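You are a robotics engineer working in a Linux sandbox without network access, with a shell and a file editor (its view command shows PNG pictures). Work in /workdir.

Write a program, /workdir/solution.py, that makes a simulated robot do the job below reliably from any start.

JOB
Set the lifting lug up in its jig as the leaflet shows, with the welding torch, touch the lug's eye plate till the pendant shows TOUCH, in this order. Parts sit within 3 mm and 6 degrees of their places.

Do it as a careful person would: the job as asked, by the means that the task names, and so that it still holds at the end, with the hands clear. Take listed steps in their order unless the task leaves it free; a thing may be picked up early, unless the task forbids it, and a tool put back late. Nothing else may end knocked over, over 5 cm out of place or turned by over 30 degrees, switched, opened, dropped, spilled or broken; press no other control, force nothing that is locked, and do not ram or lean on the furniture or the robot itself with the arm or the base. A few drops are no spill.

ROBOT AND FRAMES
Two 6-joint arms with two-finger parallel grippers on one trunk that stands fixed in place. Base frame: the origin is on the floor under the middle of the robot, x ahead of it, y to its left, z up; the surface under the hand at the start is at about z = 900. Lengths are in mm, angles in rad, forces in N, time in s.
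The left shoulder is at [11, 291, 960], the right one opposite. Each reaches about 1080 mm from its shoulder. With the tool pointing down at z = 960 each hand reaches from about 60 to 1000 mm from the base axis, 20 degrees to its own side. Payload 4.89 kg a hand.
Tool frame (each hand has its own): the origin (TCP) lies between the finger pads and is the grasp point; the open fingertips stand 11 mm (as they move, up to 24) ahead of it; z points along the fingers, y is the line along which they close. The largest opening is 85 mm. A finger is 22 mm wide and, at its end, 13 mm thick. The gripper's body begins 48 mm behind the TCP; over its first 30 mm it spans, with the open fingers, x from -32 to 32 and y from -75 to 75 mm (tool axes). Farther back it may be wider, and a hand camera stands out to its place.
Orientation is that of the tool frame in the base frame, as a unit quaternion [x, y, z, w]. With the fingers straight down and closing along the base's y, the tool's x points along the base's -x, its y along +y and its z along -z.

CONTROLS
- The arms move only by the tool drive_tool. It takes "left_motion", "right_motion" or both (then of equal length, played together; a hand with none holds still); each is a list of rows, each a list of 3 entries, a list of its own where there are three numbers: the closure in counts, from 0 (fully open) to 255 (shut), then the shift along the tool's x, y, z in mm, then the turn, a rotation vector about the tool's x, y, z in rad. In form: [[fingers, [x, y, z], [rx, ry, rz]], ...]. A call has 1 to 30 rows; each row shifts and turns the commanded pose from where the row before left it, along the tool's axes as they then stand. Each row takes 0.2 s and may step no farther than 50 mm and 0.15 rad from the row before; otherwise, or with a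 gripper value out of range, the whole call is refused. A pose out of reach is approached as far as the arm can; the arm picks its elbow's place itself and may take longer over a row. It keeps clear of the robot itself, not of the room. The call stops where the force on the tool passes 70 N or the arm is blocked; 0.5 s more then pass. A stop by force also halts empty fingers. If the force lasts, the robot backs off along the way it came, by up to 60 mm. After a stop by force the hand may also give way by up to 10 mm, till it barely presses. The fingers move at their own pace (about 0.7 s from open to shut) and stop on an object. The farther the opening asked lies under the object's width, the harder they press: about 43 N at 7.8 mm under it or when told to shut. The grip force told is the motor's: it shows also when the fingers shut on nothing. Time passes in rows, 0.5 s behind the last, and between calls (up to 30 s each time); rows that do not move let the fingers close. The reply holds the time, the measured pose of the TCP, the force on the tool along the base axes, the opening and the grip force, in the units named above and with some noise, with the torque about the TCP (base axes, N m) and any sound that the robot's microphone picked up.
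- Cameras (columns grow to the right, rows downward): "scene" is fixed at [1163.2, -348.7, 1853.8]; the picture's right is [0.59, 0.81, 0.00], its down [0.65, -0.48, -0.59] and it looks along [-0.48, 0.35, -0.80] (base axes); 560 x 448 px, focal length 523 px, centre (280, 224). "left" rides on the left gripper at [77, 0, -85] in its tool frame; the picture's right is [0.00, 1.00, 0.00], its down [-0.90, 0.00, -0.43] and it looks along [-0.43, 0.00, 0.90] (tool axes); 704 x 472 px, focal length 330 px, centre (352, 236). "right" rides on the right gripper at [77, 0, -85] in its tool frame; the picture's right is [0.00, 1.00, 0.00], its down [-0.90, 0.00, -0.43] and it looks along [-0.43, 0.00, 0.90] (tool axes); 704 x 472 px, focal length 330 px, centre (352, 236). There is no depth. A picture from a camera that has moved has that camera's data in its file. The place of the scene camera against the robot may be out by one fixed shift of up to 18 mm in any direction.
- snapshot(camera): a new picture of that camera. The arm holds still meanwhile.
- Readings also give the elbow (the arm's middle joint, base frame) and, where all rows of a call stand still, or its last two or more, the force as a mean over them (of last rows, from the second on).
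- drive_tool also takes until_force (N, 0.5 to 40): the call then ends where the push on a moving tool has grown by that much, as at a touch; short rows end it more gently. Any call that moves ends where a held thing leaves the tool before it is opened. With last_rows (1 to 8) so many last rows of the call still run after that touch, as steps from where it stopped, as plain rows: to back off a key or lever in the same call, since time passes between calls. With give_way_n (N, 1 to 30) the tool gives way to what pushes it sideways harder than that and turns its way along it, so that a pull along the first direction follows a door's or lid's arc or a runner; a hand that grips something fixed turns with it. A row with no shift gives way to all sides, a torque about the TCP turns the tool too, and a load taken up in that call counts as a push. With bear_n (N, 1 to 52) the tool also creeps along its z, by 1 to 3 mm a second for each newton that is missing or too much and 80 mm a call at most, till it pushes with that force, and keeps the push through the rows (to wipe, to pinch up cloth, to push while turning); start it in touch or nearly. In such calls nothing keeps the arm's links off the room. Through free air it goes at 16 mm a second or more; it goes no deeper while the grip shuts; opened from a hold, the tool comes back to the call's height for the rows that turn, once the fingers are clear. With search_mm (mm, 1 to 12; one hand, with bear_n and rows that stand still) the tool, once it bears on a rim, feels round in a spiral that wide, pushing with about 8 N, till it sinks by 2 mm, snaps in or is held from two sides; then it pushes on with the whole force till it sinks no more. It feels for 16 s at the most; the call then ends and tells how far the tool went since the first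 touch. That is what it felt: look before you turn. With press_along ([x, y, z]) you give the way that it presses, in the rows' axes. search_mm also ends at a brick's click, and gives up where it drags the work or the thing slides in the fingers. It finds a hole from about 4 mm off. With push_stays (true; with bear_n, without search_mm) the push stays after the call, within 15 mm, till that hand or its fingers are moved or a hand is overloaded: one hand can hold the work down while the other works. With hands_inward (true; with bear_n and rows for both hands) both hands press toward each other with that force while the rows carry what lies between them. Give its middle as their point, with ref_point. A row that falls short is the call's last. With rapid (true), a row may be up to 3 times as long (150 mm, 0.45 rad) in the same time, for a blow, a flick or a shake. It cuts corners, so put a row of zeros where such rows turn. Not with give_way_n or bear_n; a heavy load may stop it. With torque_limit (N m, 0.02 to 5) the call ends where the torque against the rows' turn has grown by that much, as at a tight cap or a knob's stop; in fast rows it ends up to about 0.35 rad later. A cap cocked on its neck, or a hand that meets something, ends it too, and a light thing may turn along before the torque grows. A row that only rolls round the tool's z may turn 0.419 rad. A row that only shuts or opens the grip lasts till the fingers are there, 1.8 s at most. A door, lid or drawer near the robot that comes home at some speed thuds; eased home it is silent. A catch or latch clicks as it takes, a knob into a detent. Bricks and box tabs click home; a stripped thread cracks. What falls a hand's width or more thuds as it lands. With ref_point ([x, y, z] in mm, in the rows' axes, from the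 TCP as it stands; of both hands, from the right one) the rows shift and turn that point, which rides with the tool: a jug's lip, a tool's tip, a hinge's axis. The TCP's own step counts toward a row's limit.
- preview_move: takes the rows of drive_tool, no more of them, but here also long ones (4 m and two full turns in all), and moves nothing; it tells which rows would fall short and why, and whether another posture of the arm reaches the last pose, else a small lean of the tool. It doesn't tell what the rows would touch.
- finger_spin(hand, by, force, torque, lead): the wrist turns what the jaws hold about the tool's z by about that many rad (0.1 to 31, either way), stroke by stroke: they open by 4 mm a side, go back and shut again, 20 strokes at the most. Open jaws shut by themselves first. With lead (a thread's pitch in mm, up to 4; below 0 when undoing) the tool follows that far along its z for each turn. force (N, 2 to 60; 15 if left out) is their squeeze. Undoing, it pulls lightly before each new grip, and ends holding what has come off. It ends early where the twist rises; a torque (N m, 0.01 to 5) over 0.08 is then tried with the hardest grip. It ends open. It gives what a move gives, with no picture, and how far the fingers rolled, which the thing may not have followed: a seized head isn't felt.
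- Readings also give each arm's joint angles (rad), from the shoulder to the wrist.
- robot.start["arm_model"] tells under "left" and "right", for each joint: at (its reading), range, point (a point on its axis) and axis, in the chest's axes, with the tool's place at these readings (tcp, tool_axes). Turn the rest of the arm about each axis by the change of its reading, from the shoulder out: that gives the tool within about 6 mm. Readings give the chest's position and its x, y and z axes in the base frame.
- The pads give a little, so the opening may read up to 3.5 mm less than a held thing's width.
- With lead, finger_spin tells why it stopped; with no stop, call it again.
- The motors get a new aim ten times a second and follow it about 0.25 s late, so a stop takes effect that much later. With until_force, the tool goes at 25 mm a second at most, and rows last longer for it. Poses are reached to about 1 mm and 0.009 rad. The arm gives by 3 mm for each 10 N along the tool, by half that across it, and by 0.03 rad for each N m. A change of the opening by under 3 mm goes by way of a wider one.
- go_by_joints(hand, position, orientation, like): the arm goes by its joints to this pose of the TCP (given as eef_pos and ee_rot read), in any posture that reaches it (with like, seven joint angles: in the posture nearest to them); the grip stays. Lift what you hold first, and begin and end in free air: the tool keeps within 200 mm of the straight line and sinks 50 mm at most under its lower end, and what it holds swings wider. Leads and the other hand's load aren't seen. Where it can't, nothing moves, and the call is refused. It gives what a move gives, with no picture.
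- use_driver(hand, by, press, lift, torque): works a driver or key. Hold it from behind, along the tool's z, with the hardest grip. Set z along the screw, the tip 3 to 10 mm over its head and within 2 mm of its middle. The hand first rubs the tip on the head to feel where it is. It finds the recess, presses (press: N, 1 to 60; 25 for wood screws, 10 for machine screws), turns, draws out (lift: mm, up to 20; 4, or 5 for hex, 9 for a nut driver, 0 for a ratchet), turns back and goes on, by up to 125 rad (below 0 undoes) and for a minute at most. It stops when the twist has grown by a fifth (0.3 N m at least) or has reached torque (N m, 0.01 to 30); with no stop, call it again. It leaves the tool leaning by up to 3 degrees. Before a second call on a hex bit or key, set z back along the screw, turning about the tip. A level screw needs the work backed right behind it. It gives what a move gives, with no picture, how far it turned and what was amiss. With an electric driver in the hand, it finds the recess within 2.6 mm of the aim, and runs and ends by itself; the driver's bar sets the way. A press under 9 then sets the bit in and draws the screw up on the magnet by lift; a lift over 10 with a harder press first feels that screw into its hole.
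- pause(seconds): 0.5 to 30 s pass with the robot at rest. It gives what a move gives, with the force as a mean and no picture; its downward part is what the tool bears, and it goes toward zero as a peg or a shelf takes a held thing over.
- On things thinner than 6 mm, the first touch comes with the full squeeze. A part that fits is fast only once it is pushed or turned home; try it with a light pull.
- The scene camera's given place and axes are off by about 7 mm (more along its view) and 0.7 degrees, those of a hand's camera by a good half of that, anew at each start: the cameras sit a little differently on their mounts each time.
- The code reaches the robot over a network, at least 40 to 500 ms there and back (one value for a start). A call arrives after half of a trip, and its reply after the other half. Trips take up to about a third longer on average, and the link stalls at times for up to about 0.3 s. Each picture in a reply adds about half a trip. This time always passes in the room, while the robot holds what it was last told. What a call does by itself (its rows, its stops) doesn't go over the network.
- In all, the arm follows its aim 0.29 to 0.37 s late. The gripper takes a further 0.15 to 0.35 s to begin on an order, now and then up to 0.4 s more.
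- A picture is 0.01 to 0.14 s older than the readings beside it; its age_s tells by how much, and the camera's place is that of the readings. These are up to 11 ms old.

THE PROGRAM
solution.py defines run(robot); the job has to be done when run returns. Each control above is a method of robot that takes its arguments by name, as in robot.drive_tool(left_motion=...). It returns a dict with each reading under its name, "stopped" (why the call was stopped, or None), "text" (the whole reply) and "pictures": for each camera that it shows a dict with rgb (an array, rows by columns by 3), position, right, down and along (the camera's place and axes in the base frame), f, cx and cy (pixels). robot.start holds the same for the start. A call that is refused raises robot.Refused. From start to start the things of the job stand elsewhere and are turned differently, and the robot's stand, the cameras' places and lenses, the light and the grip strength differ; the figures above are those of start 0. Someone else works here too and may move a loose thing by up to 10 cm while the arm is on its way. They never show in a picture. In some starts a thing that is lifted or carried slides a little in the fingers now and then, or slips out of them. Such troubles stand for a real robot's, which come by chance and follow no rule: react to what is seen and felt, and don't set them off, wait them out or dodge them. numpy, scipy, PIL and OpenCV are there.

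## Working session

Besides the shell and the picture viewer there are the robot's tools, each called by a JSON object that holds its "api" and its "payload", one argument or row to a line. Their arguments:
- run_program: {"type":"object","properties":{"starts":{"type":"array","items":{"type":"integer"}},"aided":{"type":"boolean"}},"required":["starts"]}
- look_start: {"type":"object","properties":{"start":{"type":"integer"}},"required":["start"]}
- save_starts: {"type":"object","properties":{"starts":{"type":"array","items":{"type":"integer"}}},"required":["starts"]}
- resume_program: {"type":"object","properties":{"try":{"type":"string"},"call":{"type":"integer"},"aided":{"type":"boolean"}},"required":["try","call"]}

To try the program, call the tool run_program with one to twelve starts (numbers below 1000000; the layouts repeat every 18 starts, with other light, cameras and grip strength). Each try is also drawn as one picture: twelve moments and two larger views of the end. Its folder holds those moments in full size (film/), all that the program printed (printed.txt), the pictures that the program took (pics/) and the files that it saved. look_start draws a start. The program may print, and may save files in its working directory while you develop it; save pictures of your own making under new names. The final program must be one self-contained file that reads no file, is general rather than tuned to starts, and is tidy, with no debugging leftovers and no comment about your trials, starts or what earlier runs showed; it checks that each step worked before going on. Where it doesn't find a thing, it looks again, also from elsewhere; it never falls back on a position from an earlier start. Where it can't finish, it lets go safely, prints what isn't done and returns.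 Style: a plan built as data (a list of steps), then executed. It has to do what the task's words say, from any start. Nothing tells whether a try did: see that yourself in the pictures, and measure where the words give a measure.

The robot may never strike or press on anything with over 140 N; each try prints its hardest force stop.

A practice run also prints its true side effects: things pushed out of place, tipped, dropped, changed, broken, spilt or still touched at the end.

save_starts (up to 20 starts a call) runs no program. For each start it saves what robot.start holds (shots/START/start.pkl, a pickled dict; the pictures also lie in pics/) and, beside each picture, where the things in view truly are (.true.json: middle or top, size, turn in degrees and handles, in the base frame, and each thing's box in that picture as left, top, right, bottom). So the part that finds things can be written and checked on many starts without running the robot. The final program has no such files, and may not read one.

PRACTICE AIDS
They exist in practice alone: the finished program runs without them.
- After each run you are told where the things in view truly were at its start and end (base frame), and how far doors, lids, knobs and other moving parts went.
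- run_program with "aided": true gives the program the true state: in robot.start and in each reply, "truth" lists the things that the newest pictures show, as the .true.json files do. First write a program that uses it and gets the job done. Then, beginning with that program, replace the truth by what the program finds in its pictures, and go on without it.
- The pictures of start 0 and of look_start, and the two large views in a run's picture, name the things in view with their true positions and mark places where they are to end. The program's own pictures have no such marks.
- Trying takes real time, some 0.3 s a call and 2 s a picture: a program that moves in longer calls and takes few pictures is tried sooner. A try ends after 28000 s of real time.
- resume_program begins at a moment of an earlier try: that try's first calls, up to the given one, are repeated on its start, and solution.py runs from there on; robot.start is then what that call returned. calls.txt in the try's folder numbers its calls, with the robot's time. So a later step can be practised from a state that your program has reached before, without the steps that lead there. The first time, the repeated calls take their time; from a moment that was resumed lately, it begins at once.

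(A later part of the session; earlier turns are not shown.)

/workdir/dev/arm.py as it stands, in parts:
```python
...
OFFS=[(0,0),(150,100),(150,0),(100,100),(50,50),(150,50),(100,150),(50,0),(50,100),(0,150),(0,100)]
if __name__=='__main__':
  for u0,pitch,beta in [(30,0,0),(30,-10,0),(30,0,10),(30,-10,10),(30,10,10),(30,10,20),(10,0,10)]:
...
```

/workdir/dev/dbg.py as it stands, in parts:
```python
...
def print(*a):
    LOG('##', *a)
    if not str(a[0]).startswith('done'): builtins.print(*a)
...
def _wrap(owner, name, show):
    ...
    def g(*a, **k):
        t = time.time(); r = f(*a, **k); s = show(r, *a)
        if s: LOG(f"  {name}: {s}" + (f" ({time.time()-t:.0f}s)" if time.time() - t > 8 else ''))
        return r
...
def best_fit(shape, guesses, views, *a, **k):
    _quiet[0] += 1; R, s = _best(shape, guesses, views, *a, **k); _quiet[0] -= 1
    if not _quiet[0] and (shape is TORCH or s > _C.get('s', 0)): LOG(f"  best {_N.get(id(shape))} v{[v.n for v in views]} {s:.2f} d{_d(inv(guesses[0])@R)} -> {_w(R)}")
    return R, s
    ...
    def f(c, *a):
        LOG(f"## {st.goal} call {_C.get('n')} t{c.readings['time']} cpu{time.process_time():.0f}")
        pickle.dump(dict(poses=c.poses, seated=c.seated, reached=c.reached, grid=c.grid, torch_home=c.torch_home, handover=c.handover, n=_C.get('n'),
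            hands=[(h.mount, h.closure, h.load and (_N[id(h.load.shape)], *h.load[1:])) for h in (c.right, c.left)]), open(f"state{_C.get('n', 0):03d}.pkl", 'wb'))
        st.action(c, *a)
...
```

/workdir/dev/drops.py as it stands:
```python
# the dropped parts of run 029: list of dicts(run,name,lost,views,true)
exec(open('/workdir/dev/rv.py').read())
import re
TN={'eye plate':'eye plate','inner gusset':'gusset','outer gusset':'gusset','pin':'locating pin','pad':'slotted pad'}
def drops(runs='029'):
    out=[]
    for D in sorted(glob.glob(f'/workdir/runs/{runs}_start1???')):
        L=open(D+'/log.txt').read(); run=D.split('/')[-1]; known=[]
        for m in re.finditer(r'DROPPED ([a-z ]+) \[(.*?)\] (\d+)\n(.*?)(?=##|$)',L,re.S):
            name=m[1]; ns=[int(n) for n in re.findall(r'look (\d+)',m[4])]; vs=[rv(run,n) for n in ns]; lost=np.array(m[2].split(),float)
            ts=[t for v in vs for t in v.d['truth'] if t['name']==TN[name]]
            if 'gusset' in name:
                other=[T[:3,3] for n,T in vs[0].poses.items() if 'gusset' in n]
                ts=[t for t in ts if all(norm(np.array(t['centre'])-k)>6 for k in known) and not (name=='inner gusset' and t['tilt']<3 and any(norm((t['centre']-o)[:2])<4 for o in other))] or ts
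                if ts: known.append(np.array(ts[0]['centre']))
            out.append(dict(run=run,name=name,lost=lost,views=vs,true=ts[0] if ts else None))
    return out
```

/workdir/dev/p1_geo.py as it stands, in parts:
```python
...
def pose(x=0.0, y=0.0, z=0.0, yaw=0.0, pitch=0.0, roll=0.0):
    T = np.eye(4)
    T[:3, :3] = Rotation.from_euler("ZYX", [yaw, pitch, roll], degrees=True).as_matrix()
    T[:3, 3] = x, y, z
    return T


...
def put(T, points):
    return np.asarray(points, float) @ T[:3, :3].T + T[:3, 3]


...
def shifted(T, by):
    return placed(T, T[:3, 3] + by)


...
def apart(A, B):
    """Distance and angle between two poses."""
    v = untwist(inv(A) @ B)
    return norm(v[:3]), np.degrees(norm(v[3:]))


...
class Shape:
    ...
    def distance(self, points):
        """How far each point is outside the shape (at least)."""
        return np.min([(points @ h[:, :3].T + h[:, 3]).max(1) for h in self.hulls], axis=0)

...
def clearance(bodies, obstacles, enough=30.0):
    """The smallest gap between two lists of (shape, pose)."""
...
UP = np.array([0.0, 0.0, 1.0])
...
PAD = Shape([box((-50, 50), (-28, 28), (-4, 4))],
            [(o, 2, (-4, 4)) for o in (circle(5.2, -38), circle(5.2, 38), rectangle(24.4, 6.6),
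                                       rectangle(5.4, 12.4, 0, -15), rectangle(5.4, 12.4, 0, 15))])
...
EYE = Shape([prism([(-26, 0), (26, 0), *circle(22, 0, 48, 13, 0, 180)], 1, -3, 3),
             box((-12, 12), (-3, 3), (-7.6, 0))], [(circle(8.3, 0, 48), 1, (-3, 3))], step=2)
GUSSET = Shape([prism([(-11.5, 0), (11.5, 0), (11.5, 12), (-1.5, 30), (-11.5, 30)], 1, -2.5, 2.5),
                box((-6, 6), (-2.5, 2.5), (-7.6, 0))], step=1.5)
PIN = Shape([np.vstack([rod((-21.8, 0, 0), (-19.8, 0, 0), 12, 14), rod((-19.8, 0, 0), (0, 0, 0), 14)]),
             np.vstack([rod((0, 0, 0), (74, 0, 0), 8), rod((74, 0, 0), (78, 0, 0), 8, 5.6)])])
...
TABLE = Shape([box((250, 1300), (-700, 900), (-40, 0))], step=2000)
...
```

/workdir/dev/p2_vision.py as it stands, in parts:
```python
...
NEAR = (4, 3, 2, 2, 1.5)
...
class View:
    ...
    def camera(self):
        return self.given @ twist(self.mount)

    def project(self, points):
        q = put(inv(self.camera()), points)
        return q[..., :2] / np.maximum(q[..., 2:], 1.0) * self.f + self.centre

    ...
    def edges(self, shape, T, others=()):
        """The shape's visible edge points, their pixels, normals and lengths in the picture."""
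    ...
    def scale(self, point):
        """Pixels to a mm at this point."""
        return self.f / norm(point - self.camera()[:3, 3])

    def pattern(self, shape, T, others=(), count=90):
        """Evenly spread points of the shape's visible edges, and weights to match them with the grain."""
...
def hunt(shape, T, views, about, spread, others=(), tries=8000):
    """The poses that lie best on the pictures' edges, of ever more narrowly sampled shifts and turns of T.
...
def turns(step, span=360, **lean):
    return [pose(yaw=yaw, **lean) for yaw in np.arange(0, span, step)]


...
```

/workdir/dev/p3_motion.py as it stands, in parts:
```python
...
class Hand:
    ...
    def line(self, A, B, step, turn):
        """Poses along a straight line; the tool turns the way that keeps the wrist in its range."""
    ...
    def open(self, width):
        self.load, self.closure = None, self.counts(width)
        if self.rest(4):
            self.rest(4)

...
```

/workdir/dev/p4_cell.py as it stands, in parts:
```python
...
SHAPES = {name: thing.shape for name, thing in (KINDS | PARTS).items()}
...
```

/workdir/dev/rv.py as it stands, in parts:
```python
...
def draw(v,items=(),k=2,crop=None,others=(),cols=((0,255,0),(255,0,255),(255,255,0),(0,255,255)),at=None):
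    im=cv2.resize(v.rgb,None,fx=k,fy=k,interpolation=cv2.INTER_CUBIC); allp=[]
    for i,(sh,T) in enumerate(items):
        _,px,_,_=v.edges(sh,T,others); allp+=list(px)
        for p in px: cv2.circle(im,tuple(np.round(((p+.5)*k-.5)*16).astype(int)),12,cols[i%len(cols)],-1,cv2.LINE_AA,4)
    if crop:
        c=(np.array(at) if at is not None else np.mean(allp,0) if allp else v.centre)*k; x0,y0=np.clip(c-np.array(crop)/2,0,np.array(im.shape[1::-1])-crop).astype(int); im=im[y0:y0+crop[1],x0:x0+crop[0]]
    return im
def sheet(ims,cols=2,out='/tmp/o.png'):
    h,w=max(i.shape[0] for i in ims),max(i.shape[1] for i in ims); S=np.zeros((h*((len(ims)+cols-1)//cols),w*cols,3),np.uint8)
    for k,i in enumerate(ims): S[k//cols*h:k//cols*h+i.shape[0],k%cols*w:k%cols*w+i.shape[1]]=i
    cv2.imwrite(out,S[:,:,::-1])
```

```bash
cd /workdir; cat > /tmp/a.py <<'E'
exec(open('/workdir/dev/drops.py').read())
for i,d in enumerate(drops()):
    t=d['true']
    print(i,d['run'][-4:],d['name'][:7],d['lost'].round(),len(d['views']), t and {k:t[k] for k in t if k not in('name','box')})
E
python3 /tmp/a.py | cut -c1-230
```

```text
0 1008 pad [ 363. -123.  994.] 3 {'centre': [362.0, -121.0, 913.0], 'size': [100.0, 56.0, 8.0], 'yaw': -165.0, 'tilt': 14, 'foot_top_z': [900.0, 925.0]}
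1 1008 eye pla [ 477. -277.  981.] 3 {'centre': [483.0, -306.0, 949.0], 'size': [52.0, 6.0, 78.0], 'yaw': -90.0, 'tilt': 0, 'foot_top_z': [910.0, 987.0]}
2 1008 inner g [ 440.   15. 1009.] 3 {'centre': [452.0, 55.0, 918.0], 'size': [23.0, 5.0, 38.0], 'yaw': -110.0, 'tilt': 90, 'foot_top_z': [916.0, 921.0]}
3 1008 outer g [ 463. -118.  986.] 3 {'centre': [446.0, -145.0, 919.0], 'size': [23.0, 5.0, 38.0], 'yaw': 71.0, 'tilt': 90, 'foot_top_z': [908.0, 931.0]}
4 1008 pin [ 360. -150. 1003.] 3 {'centre': [399.0, -182.0, 920.0], 'size': [28.0, 28.0, 100.0], 'yaw': 94.0, 'tilt': 85, 'foot_top_z': [896.0, 943.0]}
5 1009 eye pla [ 576.  115. 1010.] 3 {'centre': [506.0, 111.0, 915.0], 'size': [52.0, 6.0, 78.0], 'yaw': -104.0, 'tilt': 108, 'foot_top_z': [898.0, 931.0]}
6 1009 inner g [ 590.  115. 1010.] 3 {'centre': [622.0, 74.0, 918.0], 'size': [23.0, 5.0, 38.0], 'yaw': -142.0, 'tilt': 90, 'foot_top_z': [916.0, 921.0]}
7 1009 outer g [ 583.   61. 1000.] 3 {'centre': [561.0, 22.0, 912.0], 'size': [23.0, 5.0, 38.0], 'yaw': 146.0, 'tilt': 111, 'foot_top_z': [900.0, 924.0]}
8 1009 pin [ 497.   60. 1013.] 3 {'centre': [506.0, -21.0, 916.0], 'size': [28.0, 28.0, 100.0], 'yaw': 63.0, 'tilt': 92, 'foot_top_z': [898.0, 933.0]}
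9 1010 eye pla [ 580.  -15. 1007.] 3 {'centre': [587.0, -133.0, 932.0], 'size': [52.0, 6.0, 78.0], 'yaw': 92.0, 'tilt': 96, 'foot_top_z': [902.0, 962.0]}
10 1010 inner g [ 628. -186.  980.] 3 {'centre': [633.0, -195.0, 924.0], 'size': [23.0, 5.0, 38.0], 'yaw': 0.0, 'tilt': 90, 'foot_top_z': [922.0, 927.0]}
11 1010 outer g [ 619. -129.  981.] 3 {'centre': [611.0, -91.0, 902.0], 'size': [23.0, 5.0, 38.0], 'yaw': -21.0, 'tilt': 90, 'foot_top_z': [900.0, 905.0]}
12 1010 pin [ 503.  -95. 1008.] 3 {'centre': [492.0, -136.0, 915.0], 'size': [28.0, 28.0, 100.0], 'yaw': -96.0, 'tilt': 92, 'foot_top_z': [894.0, 937.0]}
13 1012 eye pla [ 481.   37. 1007.] 3 {'centre': [487.0, -49.0, 924.0], 'size': [52.0, 6.0, 78.0], 'yaw': 59.0, 'tilt': 97, 'foot_top_z': [894.0, 955.0]}
14 1012 inner g [526. -93. 988.] 3 {'centre': [603.0, -105.0, 910.0], 'size': [23.0, 5.0, 38.0], 'yaw': 164.0, 'tilt': 123, 'foot_top_z': [890.0, 930.0]}
15 1012 outer g [518. -74. 985.] 3 {'centre': [521.0, -81.0, 927.0], 'size': [23.0, 5.0, 38.0], 'yaw': 41.0, 'tilt': 0, 'foot_top_z': [908.0, 946.0]}
16 1012 pin [ 409.  -51. 1008.] 3 {'centre': [480.0, -77.0, 916.0], 'size': [28.0, 28.0, 100.0], 'yaw': -156.0, 'tilt': 92, 'foot_top_z': [895.0, 936.0]}
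17 1013 eye pla [ 628. -228.  980.] 3 {'centre': [633.0, -257.0, 949.0], 'size': [52.0, 6.0, 78.0], 'yaw': -90.0, 'tilt': 0, 'foot_top_z': [910.0, 987.0]}
18 1013 inner g [ 627. -134.  981.] 3 {'centre': [677.0, -162.0, 915.0], 'size': [23.0, 5.0, 38.0], 'yaw': 177.0, 'tilt': 146, 'foot_top_z': [893.0, 938.0]}
19 1013 outer g [ 573.   33. 1004.] 3 {'centre': [614.0, -74.0, 910.0], 'size': [23.0, 5.0, 38.0], 'yaw': 93.0, 'tilt': 90, 'foot_top_z': [908.0, 913.0]}
20 1013 pin [ 527. -238.  994.] 3 {'centre': [510.0, -243.0, 916.0], 'size': [28.0, 28.0, 100.0], 'yaw': 124.0, 'tilt': 93, 'foot_top_z': [897.0, 935.0]}
21 1017 pad [445. -30. 984.] 3 {'centre': [445.0, -33.0, 915.0], 'size': [100.0, 56.0, 8.0], 'yaw': -56.0, 'tilt': 13, 'foot_top_z': [900.0, 930.0]}
22 1017 eye pla [ 579. -180.  981.] 3 {'centre': [583.0, -204.0, 949.0], 'size': [52.0, 6.0, 78.0], 'yaw': -90.0, 'tilt': 0, 'foot_top_z': [910.0, 987.0]}
23 1017 inner g [556.  -5. 989.] 3 {'centre': [559.0, -21.0, 927.0], 'size': [23.0, 5.0, 38.0], 'yaw': 38.0, 'tilt': 0, 'foot_top_z': [908.0, 946.0]}
24 1017 outer g [579. -35. 980.] 3 {'centre': [585.0, -70.0, 924.0], 'size': [23.0, 5.0, 38.0], 'yaw': 0.0, 'tilt': 90, 'foot_top_z': [922.0, 927.0]}
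25 1017 pin [ 498. -157.  995.] 3 {'centre': [515.0, -126.0, 920.0], 'size': [28.0, 28.0, 100.0], 'yaw': -166.0, 'tilt': 85, 'foot_top_z': [901.0, 938.0]}
26 1018 eye pla [ 476. -278.  981.] 3 {'centre': [483.0, -305.0, 949.0], 'size': [52.0, 6.0, 78.0], 'yaw': -90.0, 'tilt': 0, 'foot_top_z': [910.0, 987.0]}
27 1018 inner g [ 428.  -52. 1002.] 3 {'centre': [544.0, -81.0, 902.0], 'size': [23.0, 5.0, 38.0], 'yaw': 138.0, 'tilt': 90, 'foot_top_z': [900.0, 905.0]}
28 1018 outer g [420. -60. 999.] 3 {'centre': [482.0, -71.0, 902.0], 'size': [23.0, 5.0, 38.0], 'yaw': 128.0, 'tilt': 90, 'foot_top_z': [900.0, 905.0]}
29 1018 pin [ 364. -194. 1004.] 3 {'centre': [450.0, -240.0, 920.0], 'size': [28.0, 28.0, 100.0], 'yaw': -8.0, 'tilt': 85, 'foot_top_z': [896.0, 943.0]}
30 1020 pad [528.  48. 998.] 3 {'centre': [525.0, 30.0, 926.0], 'size': [100.0, 56.0, 8.0], 'yaw': -108.0, 'tilt': 17, 'foot_top_z': [906.0, 945.0]}
31 1020 eye pla [ 539.   87. 1007.] 3 {'centre': [526.0, 91.0, 933.0], 'size': [52.0, 6.0, 78.0], 'yaw': 73.0, 'tilt': 94, 'foot_top_z': [912.0, 954.0]}
32 1020 inner g [ 580. -104.  979.] 3 {'centre': [583.0, -113.0, 929.0], 'size': [23.0, 5.0, 38.0], 'yaw': 0.0, 'tilt': 0, 'foot_top_z': [910.0, 948.0]}
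33 1020 outer g [ 559.   44. 1000.] 3 {'centre': [583.0, -52.0, 929.0], 'size': [23.0, 5.0, 38.0], 'yaw': 0.0, 'tilt': 0, 'foot_top_z': [910.0, 948.0]}
34 1020 pin [ 575.   -9. 1008.] 3 {'centre': [573.0, -20.0, 916.0], 'size': [28.0, 28.0, 100.0], 'yaw': -44.0, 'tilt': 79, 'foot_top_z': [889.0, 943.0]}
35 1021 eye pla [ 386.  123. 1041.] 3 {'centre': [378.0, 239.0, 903.0], 'size': [52.0, 6.0, 78.0], 'yaw': -145.0, 'tilt': 90, 'foot_top_z': [900.0, 906.0]}
36 1021 inner g [ 434.   24. 1018.] 3 {'centre': [445.0, -13.0, 910.0], 'size': [23.0, 5.0, 38.0], 'yaw': 2.0, 'tilt': 90, 'foot_top_z': [908.0, 913.0]}
37 1021 outer g [ 430.   71. 1018.] 3 {'centre': [490.0, 61.0, 902.0], 'size': [23.0, 5.0, 38.0], 'yaw': -167.0, 'tilt': 90, 'foot_top_z': [900.0, 905.0]}
38 1021 pin [ 384. -165. 1034.] 3 {'centre': [112.0, -184.0, 57.0], 'size': [28.0, 28.0, 100.0], 'yaw': -69.0, 'tilt': 86, 'foot_top_z': [34.0, 81.0]}
```

```bash
cd /workdir; nproc; free -g | head -2; cat > dev/lost0.py <<'E'
exec(open('/workdir/dev/drops.py').read())
def resting(shape, step):
    hull = ConvexHull(np.vstack(shape.corners)); out=[]
    planes, index = np.unique(hull.equations.round(3), axis=0, return_inverse=True)
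    for k,p in enumerate(planes):
        area=sum(norm(np.cross(*np.diff(hull.points[s],axis=0)))/2 for s in hull.simplices[index.ravel()==k])
        out.append((round(area),p))
    return sorted(out,key=lambda o:-o[0])[:10]
for s in (GUSSET,EYE):
    for a in resting(s,10): print(a)
    print(s.middle,s.radius)
D=drops()
ims=[]
for i in (3,7,14,18,9,13):
    d=D[i]
    for v in d['views']:
        ims.append(draw(v,[],3,(330,260),at=v.project(np.array(d['true']['centre']))))
sheet(ims,6)
E
python3 dev/lost0.py
```

```text
2
               total        used        free      shared  buff/cache   available
Mem:               3           0           3           0           0           3
(706, array([ 0. , -1. , -0. , -2.5]))
(706, array([ 0. ,  1. , -0. , -2.5]))
(150, array([ -1. ,  -0. ,  -0. , -11.5]))
(111, array([  0.81,  -0.  ,   0.58, -16.35]))
(60, array([ 0. ,  0. , -1. , -7.6]))
(60, array([  1. ,  -0. ,   0. , -11.5]))
(50, array([ -0.,   0.,   1., -30.]))
(47, array([-0.81,  0.  , -0.59, -9.32]))
(47, array([ 0.81, -0.  , -0.59, -9.32]))
[ 0.   0.  11.2] 22.179720467129428
(3344, array([ 0., -1., -0., -3.]))
(3344, array([ 0.,  1., -0., -3.]))
(289, array([ -1.  ,  -0.  ,   0.08, -25.91]))
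(289, array([  1.  ,   0.  ,   0.08, -25.91]))
(144, array([ 0. ,  0. , -1. , -7.6]))
(96, array([ -0.48,   0.  ,  -0.88, -12.4 ]))
(96, array([  0.48,  -0.  ,  -0.88, -12.4 ]))
(34, array([ -0.99,  -0.  ,   0.13, -28.08]))
(34, array([ -0.92,  -0.  ,   0.38, -40.18]))
(34, array([ -0.79,  -0.  ,   0.61, -51.03]))
[ 0.   0.  31.2] 40.72394872799051
```

View /tmp/o.png

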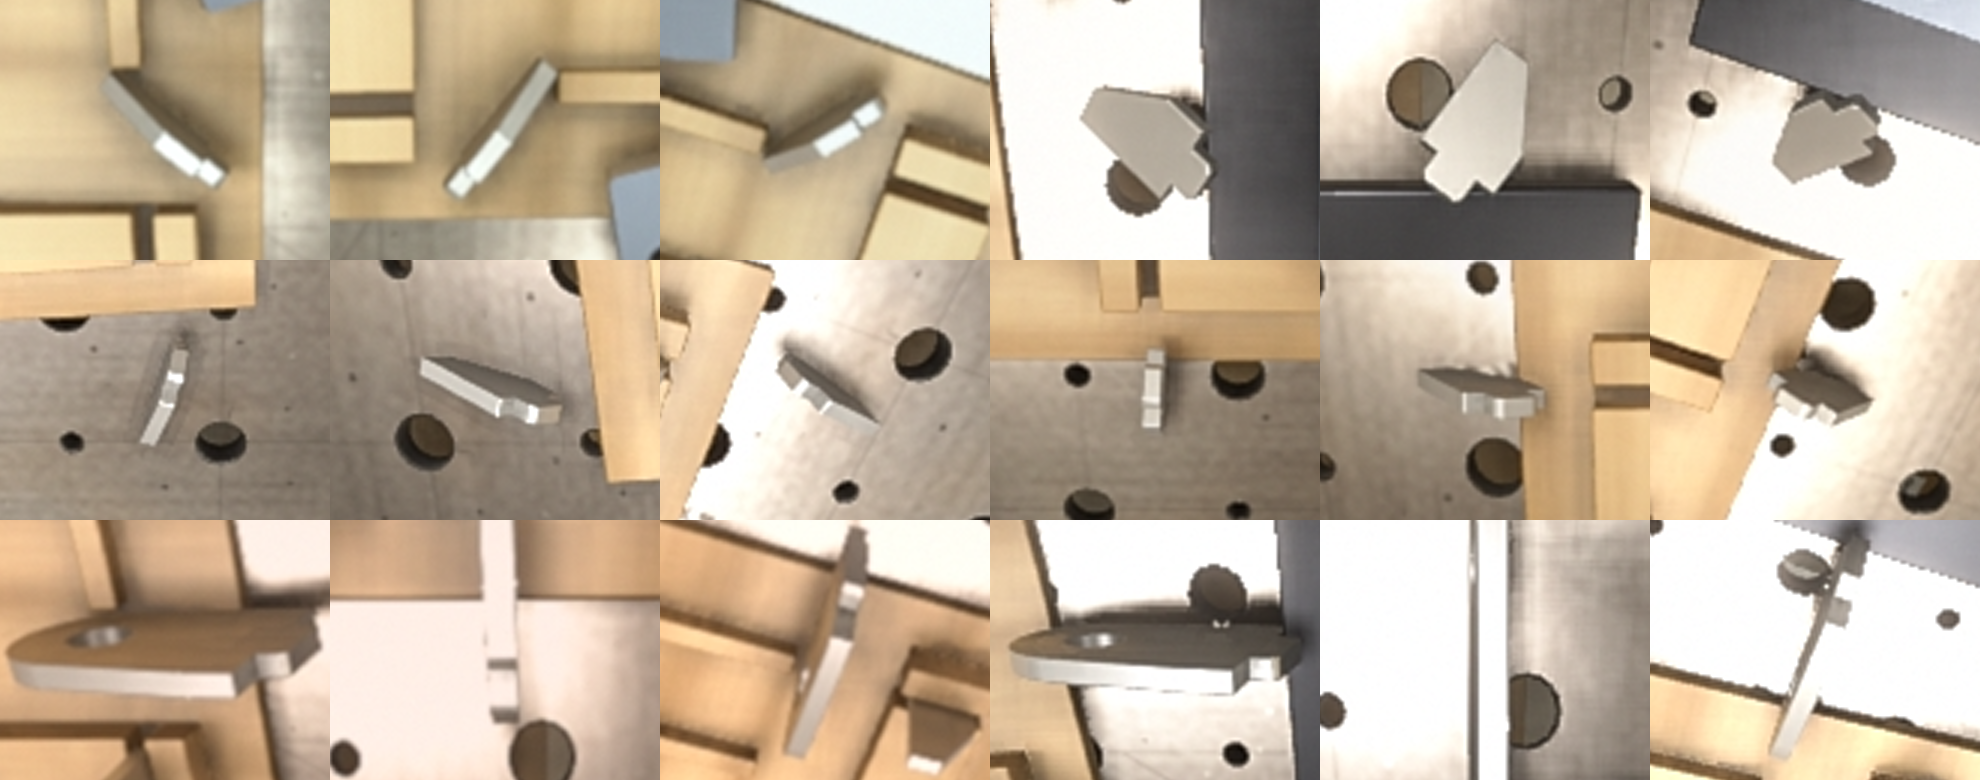

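```bash
cd /workdir; cat > dev/lost1.py <<'E'
exec(open('/workdir/dev/drops.py').read())
import sys
def known(v,name):
    return [(SHAPES[n],T) for n,T in v.poses.items() if n!=name]
def novel(view, things, blur):
    """grain without the edges of the known things"""
    gx, gy = (cv2.Sobel(view.soft, -1, *d, scale=1 / 8) / view.soft for d in ((1, 0), (0, 1)))
    xx, yy, xy = (gx * gx).mean(2), (gy * gy).mean(2), (gx * gy).mean(2)
    field = np.dstack([xx - yy, 2 * xy]) / (xx + yy + 0.025 ** 2)[..., None]
    keep=np.ones(field.shape[:2],np.float32)
    for shape,T in things:
        _,px,n,l=view.edges(shape,T,things)
        for p,t in zip(px,n[:,::-1]*[-1,1]*l[:,None]/2): cv2.line(keep,np.int32((p-t).round()),np.int32((p+t).round()),0.3,4)
    field = cv2.GaussianBlur(field*keep[...,None], (0, 0), blur)
    field[[0, -1]] = field[:, [0, -1]] = 0
    return field
def lying(shape, tips, step):
    out=[]
    for (pitch,roll),span in tips:
        for A in turns(step,span,pitch=pitch,roll=roll):
            out.append(shifted(A,-np.r_[put(A,shape.middle)[:2],put(A,shape.skin)[:,2].min()]))
    return out
ATT={'gusset':lying(GUSSET,[((0,90),360),((0,-90),360)]+[((p,0),360) for p in (0,-90,54,-54,126,180,90)],15),
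     'eye':lying(EYE,[((0,90),360),((0,0),180),((95,0),360),((29,0),360),((180,0),180)],8),
     'pin':lying(PIN,[((4.4,0),360)],6)+lying(PIN,[((-90,0),1)],6),
     'pad':lying(PAD,[((0,0),180),((0,90),180),((0,30),360),((20,0),360)],6)}
def rummage(shape, views, middle, radius, attitudes, things, step=4, keep=8):
    n=int(radius/step); grid=np.dstack([*np.mgrid[-n:n+1,-n:n+1][::-1]*step,np.zeros((2*n+1,)*2)])+middle
    rises=np.arange(-10,17,4.); found=[]; prep=[]
    for view in views:
        eye=view.camera()[:3,3]; cam=view.camera()
        # where the ray to a raised place meets the plane that was searched
        maps=[np.float32(((eye+(grid+r*UP-eye)*(eye[2]-middle[2])/(eye[2]-middle[2]-r))-middle)[...,:2]/step+n) for r in rises]
        prep.append((view,novel(view,things,0.4*step*view.scale(middle)),cam,np.float32(put(inv(cam),grid).reshape(-1,3).T)[...,None],np.vstack(maps)))
    for A in attitudes:
        total=0
        for view,field,cam,G,maps in prep:
            h=view.hiders; view.hiders=[]
            points,weights=view.pattern(shape,shifted(A,middle),count=48); view.hiders=h
            x,y,z=G+np.float32(put(A,points)@cam[:3,:3]).T[:,None]
            u,v=(q/z*np.float32(view.f)+np.float32(c) for q,c in zip((x,y),view.centre))
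            s=(cv2.remap(field,u,v,cv2.INTER_LINEAR).reshape(len(u),-1)@np.float32(weights)).reshape(grid.shape[:2])/48
            total=total+cv2.remap(s,maps,None,cv2.INTER_LINEAR)
        total=total.reshape(len(rises),*grid.shape[:2])
        k,i,j=np.unravel_index(total.argmax(),total.shape)
        found.append((total.max(),shifted(A,grid[i,j]+rises[k]*UP)))
    best=[]
    for s,T in sorted(found,key=lambda f:-f[0]):
        if len(best)<keep and all(np.hypot(*apart(T,o))>20 for _,o in best): best.append((s,T))
    return best
if __name__=='__main__':
  D=drops()
  for i in (map(int,sys.argv[1:]) if sys.argv[1:] else range(38)):
    d=D[i]; vs=d['views']; shape=SHAPES[d['name']]; key=d['name'].split()[-1] if 'eye' not in d['name'] else 'eye'
    things=known(vs[0],d['name']); t=time.time()
    c=rummage(shape,vs,np.r_[d['lost'][:2],910],150,ATT[key],things)
    print(i,key,f'{time.time()-t:.0f}s',' '.join(f"{s:.1f}/{norm(put(T,shape.middle)-d['true']['centre']):.0f}" for s,T in c),flush=True)
E
export OMP_NUM_THREADS=1 OPENBLAS_NUM_THREADS=1; (python3 dev/lost1.py $(seq 0 18) > /tmp/a1.txt 2>&1 &  python3 dev/lost1.py $(seq 19 37) > /tmp/a2.txt 2>&1; wait); cat /tmp/a1.txt /tmp/a2.txt
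```

```text
0 pad 13s 24.9/2 19.9/16 19.6/8 19.0/6 15.7/203 14.4/5 13.7/195 11.4/82
1 eye 13s 20.8/64 19.1/71 18.7/78 18.5/59 18.4/67 17.9/76 17.7/63 17.5/78
2 gusset 13s 15.2/1 13.3/162 12.9/174 12.6/174 12.4/162 11.7/153 11.2/152 11.1/40
3 gusset 12s 15.1/5 14.7/7 14.5/4 14.1/3 14.0/3 13.4/4 13.3/52 13.3/3
4 pin 5s 19.9/3 14.7/6 13.8/14 13.1/13 10.8/5 8.6/47 8.5/77 8.4/73
5 eye 12s 21.5/4 16.2/6 14.6/13 13.7/158 12.3/120 11.9/119 11.8/9 11.4/9
6 gusset 11s 11.3/46 11.1/106 11.0/106 11.0/46 10.9/46 10.7/83 10.6/4 10.3/45
7 gusset 12s 12.0/172 11.8/86 11.6/86 11.6/86 11.5/89 11.5/79 11.5/83 11.3/172
8 pin 3s 19.6/5 11.8/5 11.7/24 10.4/10 9.0/17 8.9/54 7.8/80 7.5/15
9 eye 8s 15.2/14 14.8/17 14.8/34 14.6/27 13.7/2 13.5/25 13.4/10 12.7/17
10 gusset 10s 15.0/85 13.4/86 13.4/76 13.3/67 13.1/67 12.7/81 12.4/84 12.3/79
11 gusset 12s 15.9/61 14.3/58 13.6/56 13.0/53 12.4/125 12.4/56 12.2/51 12.1/70
12 pin 3s 20.1/7 16.9/27 11.4/7 9.8/85 9.2/23 8.7/49 8.5/60 8.5/27
13 eye 8s 19.5/17 17.7/19 16.1/10 15.6/15 15.3/16 14.5/16 13.1/265 12.5/265
14 gusset 10s 16.3/129 15.5/126 14.8/130 14.5/125 14.3/124 14.3/6 14.1/125 13.9/1
15 gusset 10s 16.5/47 15.5/47 15.0/47 14.3/42 14.2/47 14.0/44 13.9/50 13.7/47
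16 pin 4s 20.3/5 14.1/8 12.5/5 10.4/55 10.2/23 10.0/54 9.2/26 9.1/13
17 eye 9s 20.5/63 19.6/74 19.5/70 18.9/62 18.6/74 18.1/70 17.7/66 17.5/73
18 gusset 13s 11.3/158 10.6/184 10.5/152 10.2/144 9.9/7 9.8/159 9.8/150 9.8/184
19 gusset 14s 11.8/138 10.3/140 10.1/140 10.0/141 9.8/140 9.3/140 9.0/140 9.0/144
20 pin 5s 21.6/5 15.3/23 15.2/8 13.1/11 12.1/20 10.6/7 9.2/48 8.9/5
21 pad 12s 28.2/3 21.7/6 19.9/15 17.1/15 16.0/11 15.0/56 13.0/198 12.2/76
22 eye 11s 21.2/66 18.8/69 18.3/80 18.1/76 17.6/65 17.5/83 17.1/75 17.1/80
23 gusset 12s 14.6/80 13.5/80 13.3/77 13.2/80 13.1/80 13.1/77 12.2/77 12.1/80
24 gusset 12s 14.2/113 13.5/151 13.1/108 12.9/101 12.8/120 12.7/108 12.3/114 12.1/108
25 pin 4s 22.8/1 10.8/32 9.8/1 9.0/64 9.0/56 8.6/52 8.6/57 8.5/77
26 eye 10s 21.2/65 20.0/64 19.9/69 18.7/72 18.3/75 18.1/73 17.7/76 17.6/80
27 gusset 13s 13.1/1 13.0/53 11.4/56 10.3/173 10.0/169 9.5/55 9.5/169 9.5/58
28 gusset 12s 12.9/63 11.6/93 10.0/123 9.3/5 9.3/109 9.3/67 9.3/109 9.2/123
29 pin 3s 26.5/6 15.3/27 14.6/9 13.5/2 12.7/11 11.8/59 11.3/6 11.1/28
30 pad 9s 29.6/3 24.2/10 22.0/3 20.3/4 18.1/9 13.4/40 12.7/206 12.5/32
31 eye 10s 14.5/6 13.6/66 13.5/25 13.5/16 13.2/48 13.1/44 12.9/193 12.6/61
32 gusset 9s 14.4/119 14.4/125 14.0/117 13.2/120 12.9/122 12.5/102 12.2/117 12.1/122
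33 gusset 10s 17.3/93 15.7/91 15.2/89 14.5/93 14.0/89 13.6/94 13.4/93 13.3/94
34 pin 3s 20.2/5 11.7/31 11.3/108 11.3/21 11.1/10 11.0/10 10.9/80 10.7/5
35 eye 9s 21.3/0 15.8/6 13.5/7 13.0/9 12.7/59 12.5/52 12.4/0 12.3/66
36 gusset 10s 14.0/2 11.2/180 10.1/180 9.8/183 9.7/180 9.7/180 9.5/180 9.4/180
37 gusset 11s 14.9/87 11.4/99 11.1/99 10.1/103 9.8/103 9.8/103 9.5/99 9.5/103
```

```bash
cd /workdir; cat > dev/lost2.py <<'E'
__name__='x'
exec(open('/workdir/dev/lost1.py').read())
D=drops(); ims=[]
for i in (1,6,7,10,18,19,23,24,28,32):
    d=D[i]; vs=d['views']; shape=SHAPES[d['name']]; key=d['name'].split()[-1] if 'eye' not in d['name'] else 'eye'
    things=known(vs[0],d['name'])
    c=rummage(shape,vs,np.r_[d['lost'][:2],910],150,ATT[key],things,keep=3)
    ims.append(draw(vs[0],[(shape,T) for s,T in c[:2]],1))
    if i in (7,19):
        f=novel(vs[0],things,1.5); ims.append(np.uint8(np.clip(norm(f,axis=2)*400,0,255))[...,None].repeat(3,2))
sheet(ims,3)
E
python3 dev/lost2.py
```

```text
(no output)
```

View /tmp/o.png

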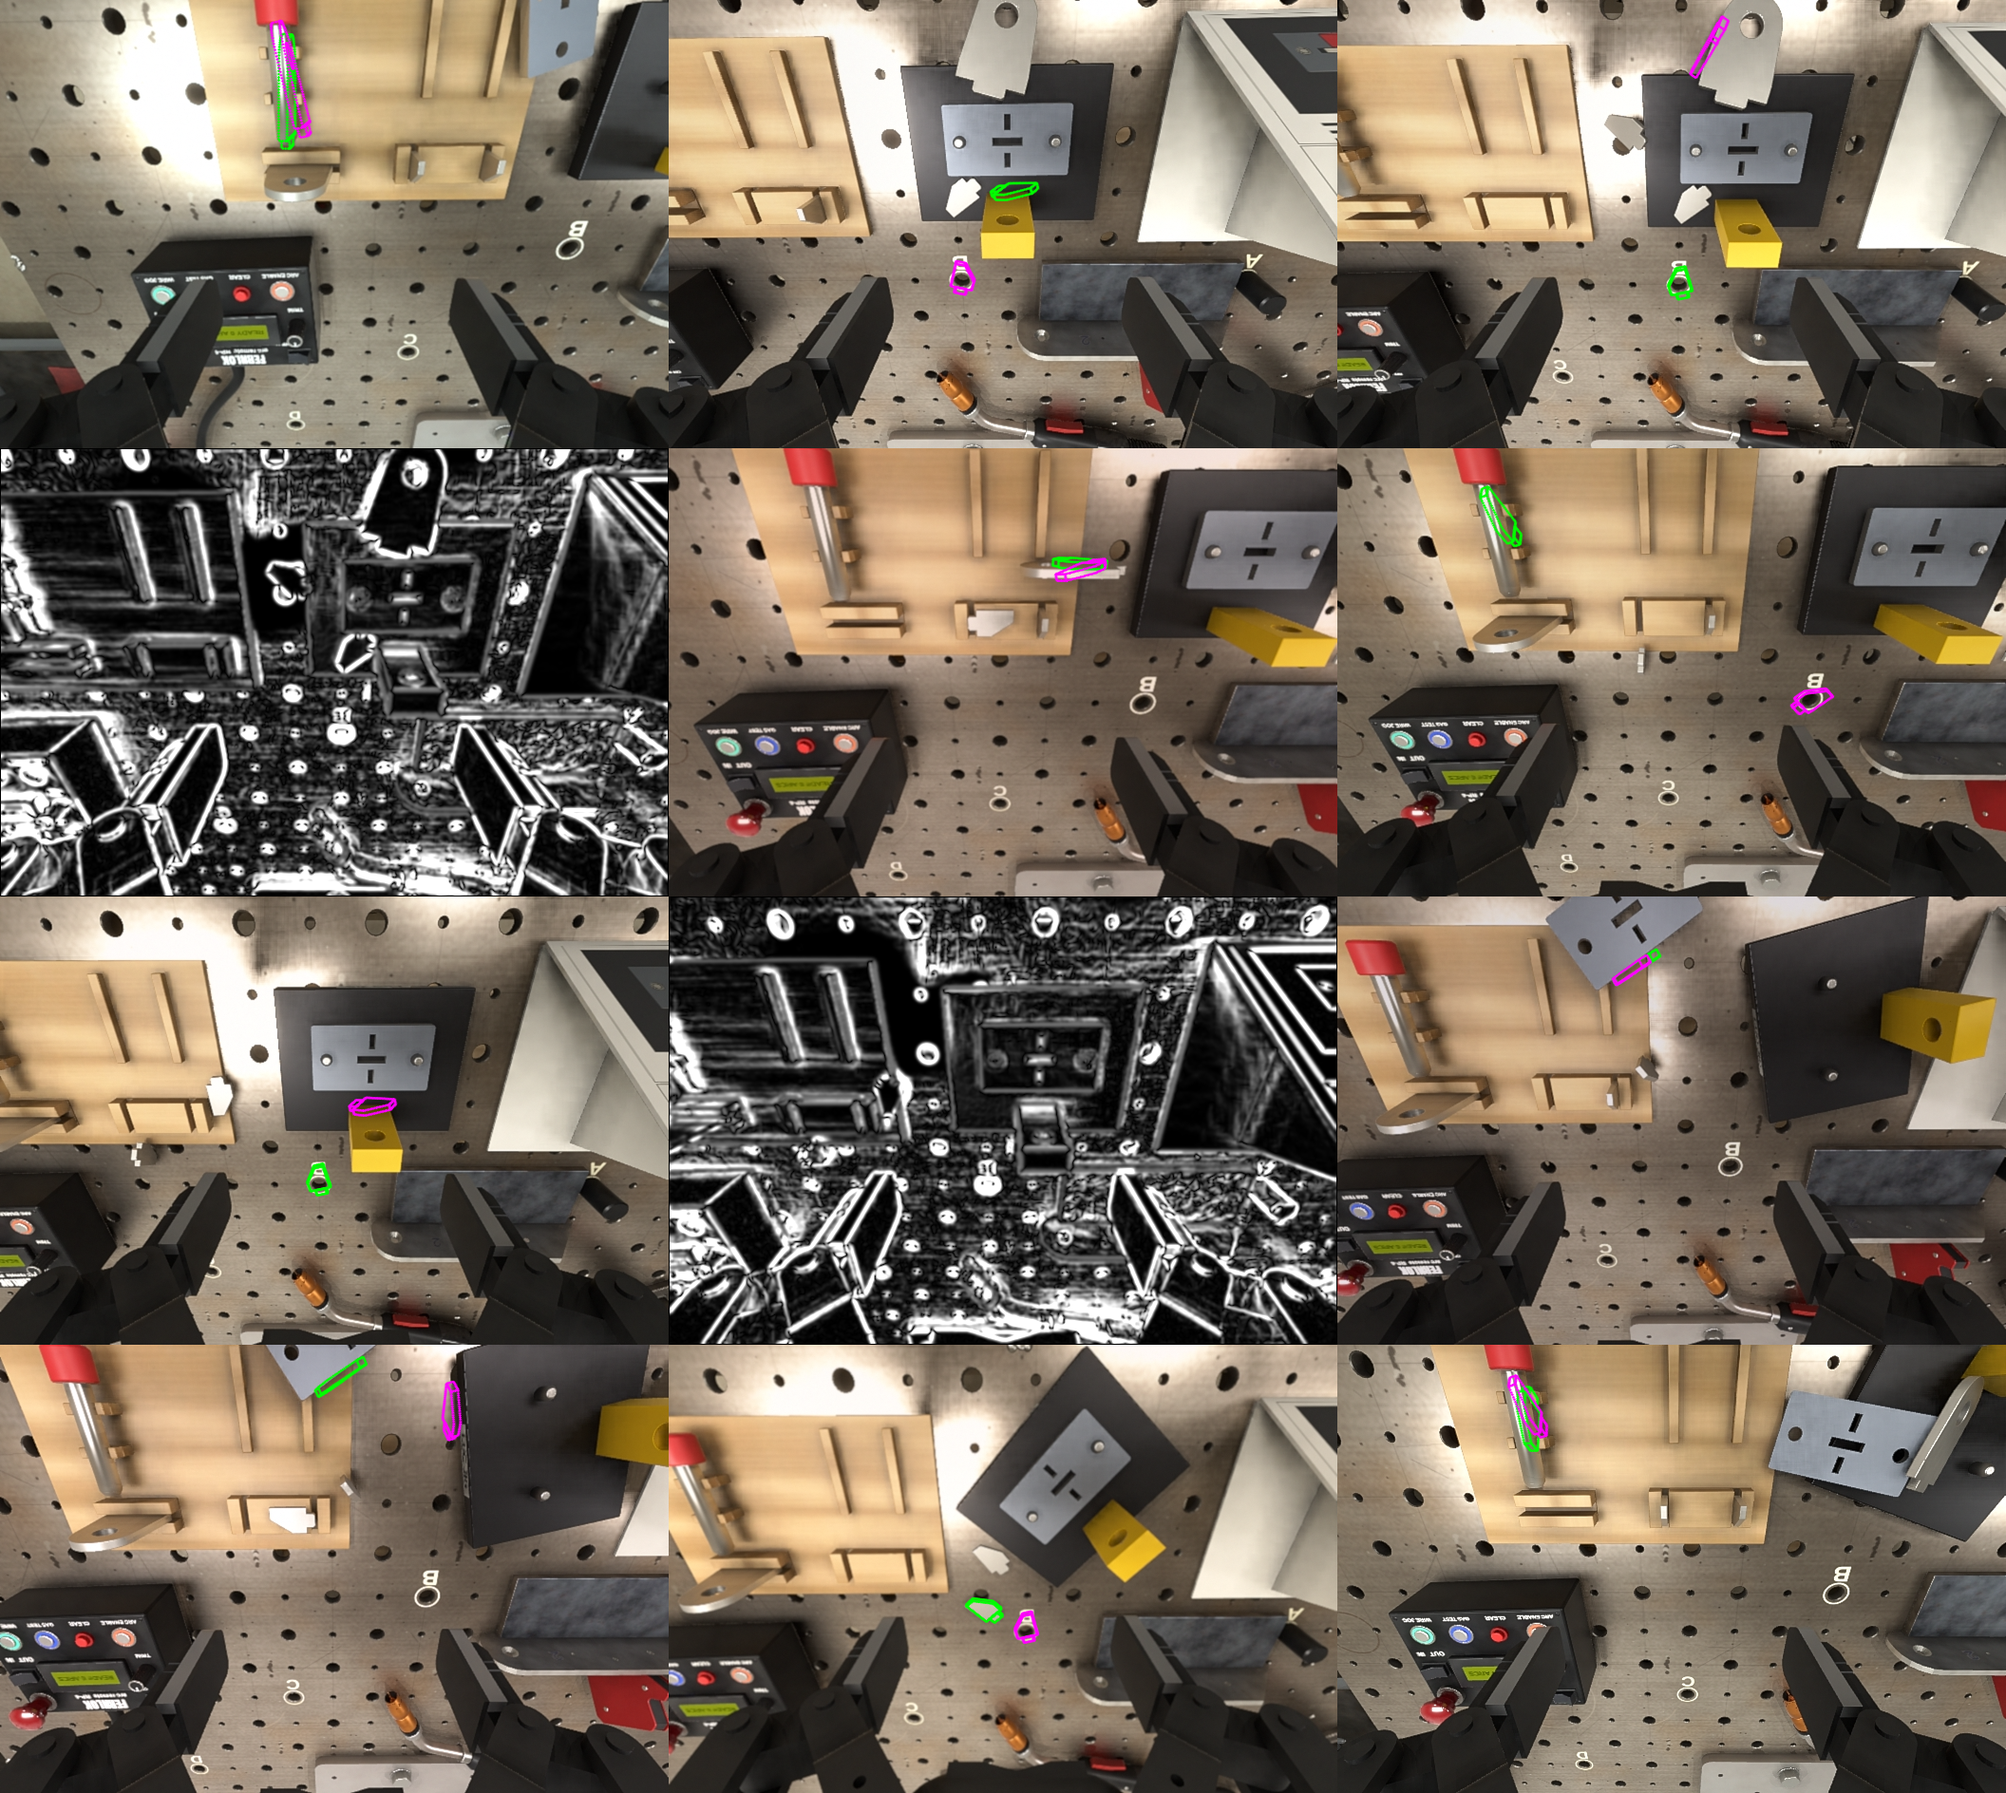

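```bash
cd /workdir; cat > dev/lost3.py <<'E'
__name__='x'
exec(open('/workdir/dev/lost1.py').read())
from scipy.ndimage import maximum_filter
def rummage(shape, views, middle, radius, attitudes, things, step=3, keep=30):
    n=int(radius/step); grid=np.dstack([*np.mgrid[-n:n+1,-n:n+1][::-1]*step,np.zeros((2*n+1,)*2)])+middle
    rises=np.arange(-10,17,4.); found=[]; prep=[]
    for view in views:
        eye=view.camera()[:3,3]; cam=view.camera()
        maps=[np.float32(((eye+(grid+r*UP-eye)*(eye[2]-middle[2])/(eye[2]-middle[2]-r))-middle)[...,:2]/step+n) for r in rises]
        prep.append((view,novel(view,things,0.4*step*view.scale(middle)),cam,np.float32(put(inv(cam),grid).reshape(-1,3).T)[...,None],np.vstack(maps)))
    for A in attitudes:
        total=0
        for view,field,cam,G,maps in prep:
            h=view.hiders; view.hiders=[]
            points,weights=view.pattern(shape,shifted(A,middle),count=48); view.hiders=h
            x,y,z=G+np.float32(put(A,points)@cam[:3,:3]).T[:,None]
            u,v=(q/z*np.float32(view.f)+np.float32(c) for q,c in zip((x,y),view.centre))
            s=(cv2.remap(field,u,v,cv2.INTER_LINEAR).reshape(len(u),-1)@np.float32(weights)).reshape(grid.shape[:2])/48
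            total=total+cv2.remap(s,maps,None,cv2.INTER_LINEAR)
        total=total.reshape(len(rises),*grid.shape[:2])
        top=total.max(0); peaks=np.argwhere(top==cv2.dilate(top,np.ones((9,9))))
        for i,j in sorted(peaks,key=lambda p:-top[p[0],p[1]])[:5]:
            found.append((top[i,j],shifted(A,grid[i,j]+rises[total[:,i,j].argmax()]*UP)))
    best=[]
    for s,T in sorted(found,key=lambda f:-f[0]):
        close=[o for _,o in best if norm(put(T,shape.middle)-put(o,shape.middle))<shape.radius]
        if len(close)<3 and all(apart(T,o)[1]>25 for o in close) and min(sh.distance(put(inv(P)@T,shape.middle[None]))[0] for sh,P in things)>-1:
            best.append((s,T))
            if len(best)==keep: break
    return best
D=drops(); extra={}
ids=[int(a) for a in sys.argv[1:]]; out={}
for i in ids:
    d=D[i]; vs=d['views']; shape=SHAPES[d['name']]; key=d['name'].split()[-1] if 'eye' not in d['name'] else 'eye'
    things=known(vs[0],d['name'])+extra.setdefault(d['run'],[]); t=time.time()
    c=rummage(shape,vs,np.r_[d['lost'][:2],910],150,ATT[key],things); t1=time.time()-t
    res=[]
    for k,(s,T) in enumerate(c):
        g=hunt(shape,T,vs,pose(*put(T,shape.middle)),(2,2,3,9,9,6),things,2500)
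        R,sc=best_fit(shape,g[:2],vs,(4,4,4,8,8,8),things,NEAR)
        res.append((sc,k,norm(put(R,shape.middle)-d['true']['centre']),clearance([(shape,R)],things+[(TABLE,pose(z=900))],9),R))
    res.sort(key=lambda r:-r[0]); good=[r for r in res if r[2]<4]
    if good: extra[d['run']].append((shape,good[0][4]))
    out[i]=res
    print(i,key,f'{t1:.0f}+{time.time()-t-t1:.0f}s','OK ' if res[0][2]<4 else 'BAD',' '.join(f"{r[0]:.2f}#{r[1]}/{r[2]:.0f}c{r[3]:.0f}" for r in good[:3]),'|',' '.join(f"{r[0]:.2f}#{r[1]}/{r[2]:.0f}c{r[3]:.0f}" for r in [r for r in res if r[2]>=4][:3]),flush=True)
pickle.dump(out,open(f'/tmp/lost{ids[0]}.pkl','wb'))
E
export OMP_NUM_THREADS=1 OPENBLAS_NUM_THREADS=1; (python3 dev/lost3.py $(seq 0 20) > /tmp/a1.txt 2>&1 &  python3 dev/lost3.py $(seq 21 37) > /tmp/a2.txt 2>&1; wait); cat /tmp/a1.txt /tmp/a2.txt
```

```text
Still running in the background as job /tmp/bash_jobs.1000/324bff461b22 (pid 5969).
```

```bash
cat /tmp/a1.txt /tmp/a2.txt
```

```text
0 pad 23+61s OK  0.84#0/1c-1 0.84#2/1c-1 0.84#1/1c-1 | 0.62#8/146c-8 0.56#3/215c-10 0.40#12/93c-8
1 eye 20+51s OK  0.79#8/0c-0 0.51#11/1c-0 | 0.78#23/144c-11 0.61#3/71c-13 0.49#1/79c-5
2 gusset 14+37s OK  0.74#0/1c0 0.50#3/3c0 | 0.67#12/183c-13 0.64#14/183c-10 0.62#1/153c-5
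3 gusset 14+38s BAD  | 0.66#0/13c-9 0.65#2/13c-11 0.60#4/172c-12
4 pin 4+40s OK  0.72#0/1c0 | 0.52#28/91c-12 0.37#19/51c-7 0.36#1/16c7
5 eye 18+50s OK  0.71#0/1c0 | 0.55#12/125c-7 0.47#1/152c-1 0.43#17/59c-0
6 gusset 20+50s OK  0.75#1/2c1 0.50#7/3c0 | 0.65#2/108c-11 0.64#6/108c-12 0.63#0/105c-5
7 gusset 22+52s OK  0.69#4/1c-0 0.55#21/3c-4 | 0.67#0/174c-11 0.67#7/110c-7 0.67#20/214c9
8 pin 6+50s OK  0.78#0/1c-0 0.47#1/1c-4 | 0.45#11/134c-6 0.41#13/77c-1 0.36#17/59c-10
9 eye 16+53s OK  0.68#2/2c-0 | 0.54#29/129c-6 0.51#0/8c-13 0.50#5/157c-8
10 gusset 20+50s OK  0.67#0/2c-1 | 0.66#19/17c-6 0.56#2/185c-10 0.56#4/186c-9
11 gusset 18+46s OK  0.66#12/1c-3 | 0.64#19/102c-7 0.60#1/127c-11 0.59#3/133c-16
12 pin 7+51s OK  0.73#0/0c-2 | 0.38#16/140c-11 0.37#1/31c-5 0.36#14/154c-7
13 eye 13+47s BAD  | 0.57#0/11c-6 0.54#6/126c-8 0.54#1/14c-3
14 gusset 19+45s OK  0.71#2/1c-1 0.66#5/2c-7 0.64#4/1c-8 | 0.61#14/173c-10 0.61#6/119c-9 0.60#7/123c-12
15 gusset 15+38s BAD  | 0.64#4/144c-8 0.59#7/149c-14 0.57#6/47c9
16 pin 6+51s OK  0.73#0/1c0 | 0.58#18/179c-10 0.45#1/7c-9 0.44#4/186c-10
17 eye 17+56s OK  0.80#8/0c-0 | 0.71#2/77c-14 0.50#4/78c-5 0.48#7/108c-9
18 gusset 14+46s BAD 0.53#2/3c-2 | 0.70#7/158c-8 0.57#24/110c-10 0.51#11/5c-3
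19 gusset 17+40s BAD  | 0.62#6/238c9 0.62#0/144c-10 0.60#12/260c9
21 pad 22+59s OK  0.84#0/1c-0 0.84#2/1c-0 0.84#1/1c-0 | 0.81#20/153c-4 0.54#10/154c9 0.51#18/164c1
22 eye 18+49s OK  0.81#14/0c0 | 0.59#4/77c-15 0.50#1/79c-5 0.48#2/61c-7
23 gusset 15+36s OK  0.70#27/1c1 | 0.67#14/70c-8 0.62#2/149c-12 0.61#0/145c-5
24 gusset 14+34s OK  0.75#1/0c-1 0.51#6/2c-4 | 0.64#2/163c-11 0.60#4/169c-14 0.59#7/167c-14
25 pin 4+36s OK  0.74#0/1c-0 | 0.51#7/58c-5 0.48#1/21c-6 0.37#10/78c0
26 eye 12+41s OK  0.81#13/1c0 | 0.61#2/72c-14 0.52#14/6c-5 0.49#5/78c-4
27 gusset 21+44s BAD 0.68#0/1c-1 0.45#5/2c-2 | 0.77#8/152c-8 0.65#3/177c9 0.65#11/173c9
28 gusset 20+44s BAD 0.68#2/1c-0 0.45#6/1c-4 | 0.73#9/111c-8 0.65#8/157c9 0.62#7/130c-10
29 pin 6+46s OK  0.69#0/1c0 | 0.44#21/197c-8 0.43#1/22c-7 0.41#28/120c-8
30 pad 14+45s OK  0.88#0/1c1 0.88#2/1c1 0.88#1/1c1 | 0.81#14/137c-8 0.45#18/224c-5 0.44#24/118c-4
31 eye 18+47s BAD  | 0.61#0/6c-4 0.55#16/166c2 0.54#19/156c9
32 gusset 21+44s BAD  | 0.78#1/124c-7 0.76#0/124c-8 0.62#10/143c-6
33 gusset 17+46s BAD  | 0.75#2/91c-8 0.68#3/153c-14 0.66#0/95c-3
34 pin 5+39s OK  0.75#0/1c-0 | 0.41#2/20c0 0.41#5/77c1 0.41#9/59c-7
35 eye 13+39s OK  0.78#0/0c-1 | 0.53#13/162c-1 0.50#1/10c-1 0.50#12/129c-8
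36 gusset 20+44s OK  0.77#0/1c-0 0.54#3/2c-4 | 0.69#1/182c-10 0.66#2/182c-9 0.66#21/123c-7
37 gusset 16+35s OK  0.70#2/1c-1 0.47#15/3c-5 | 0.68#0/99c-6 0.68#1/103c-11 0.68#26/160c-10
```

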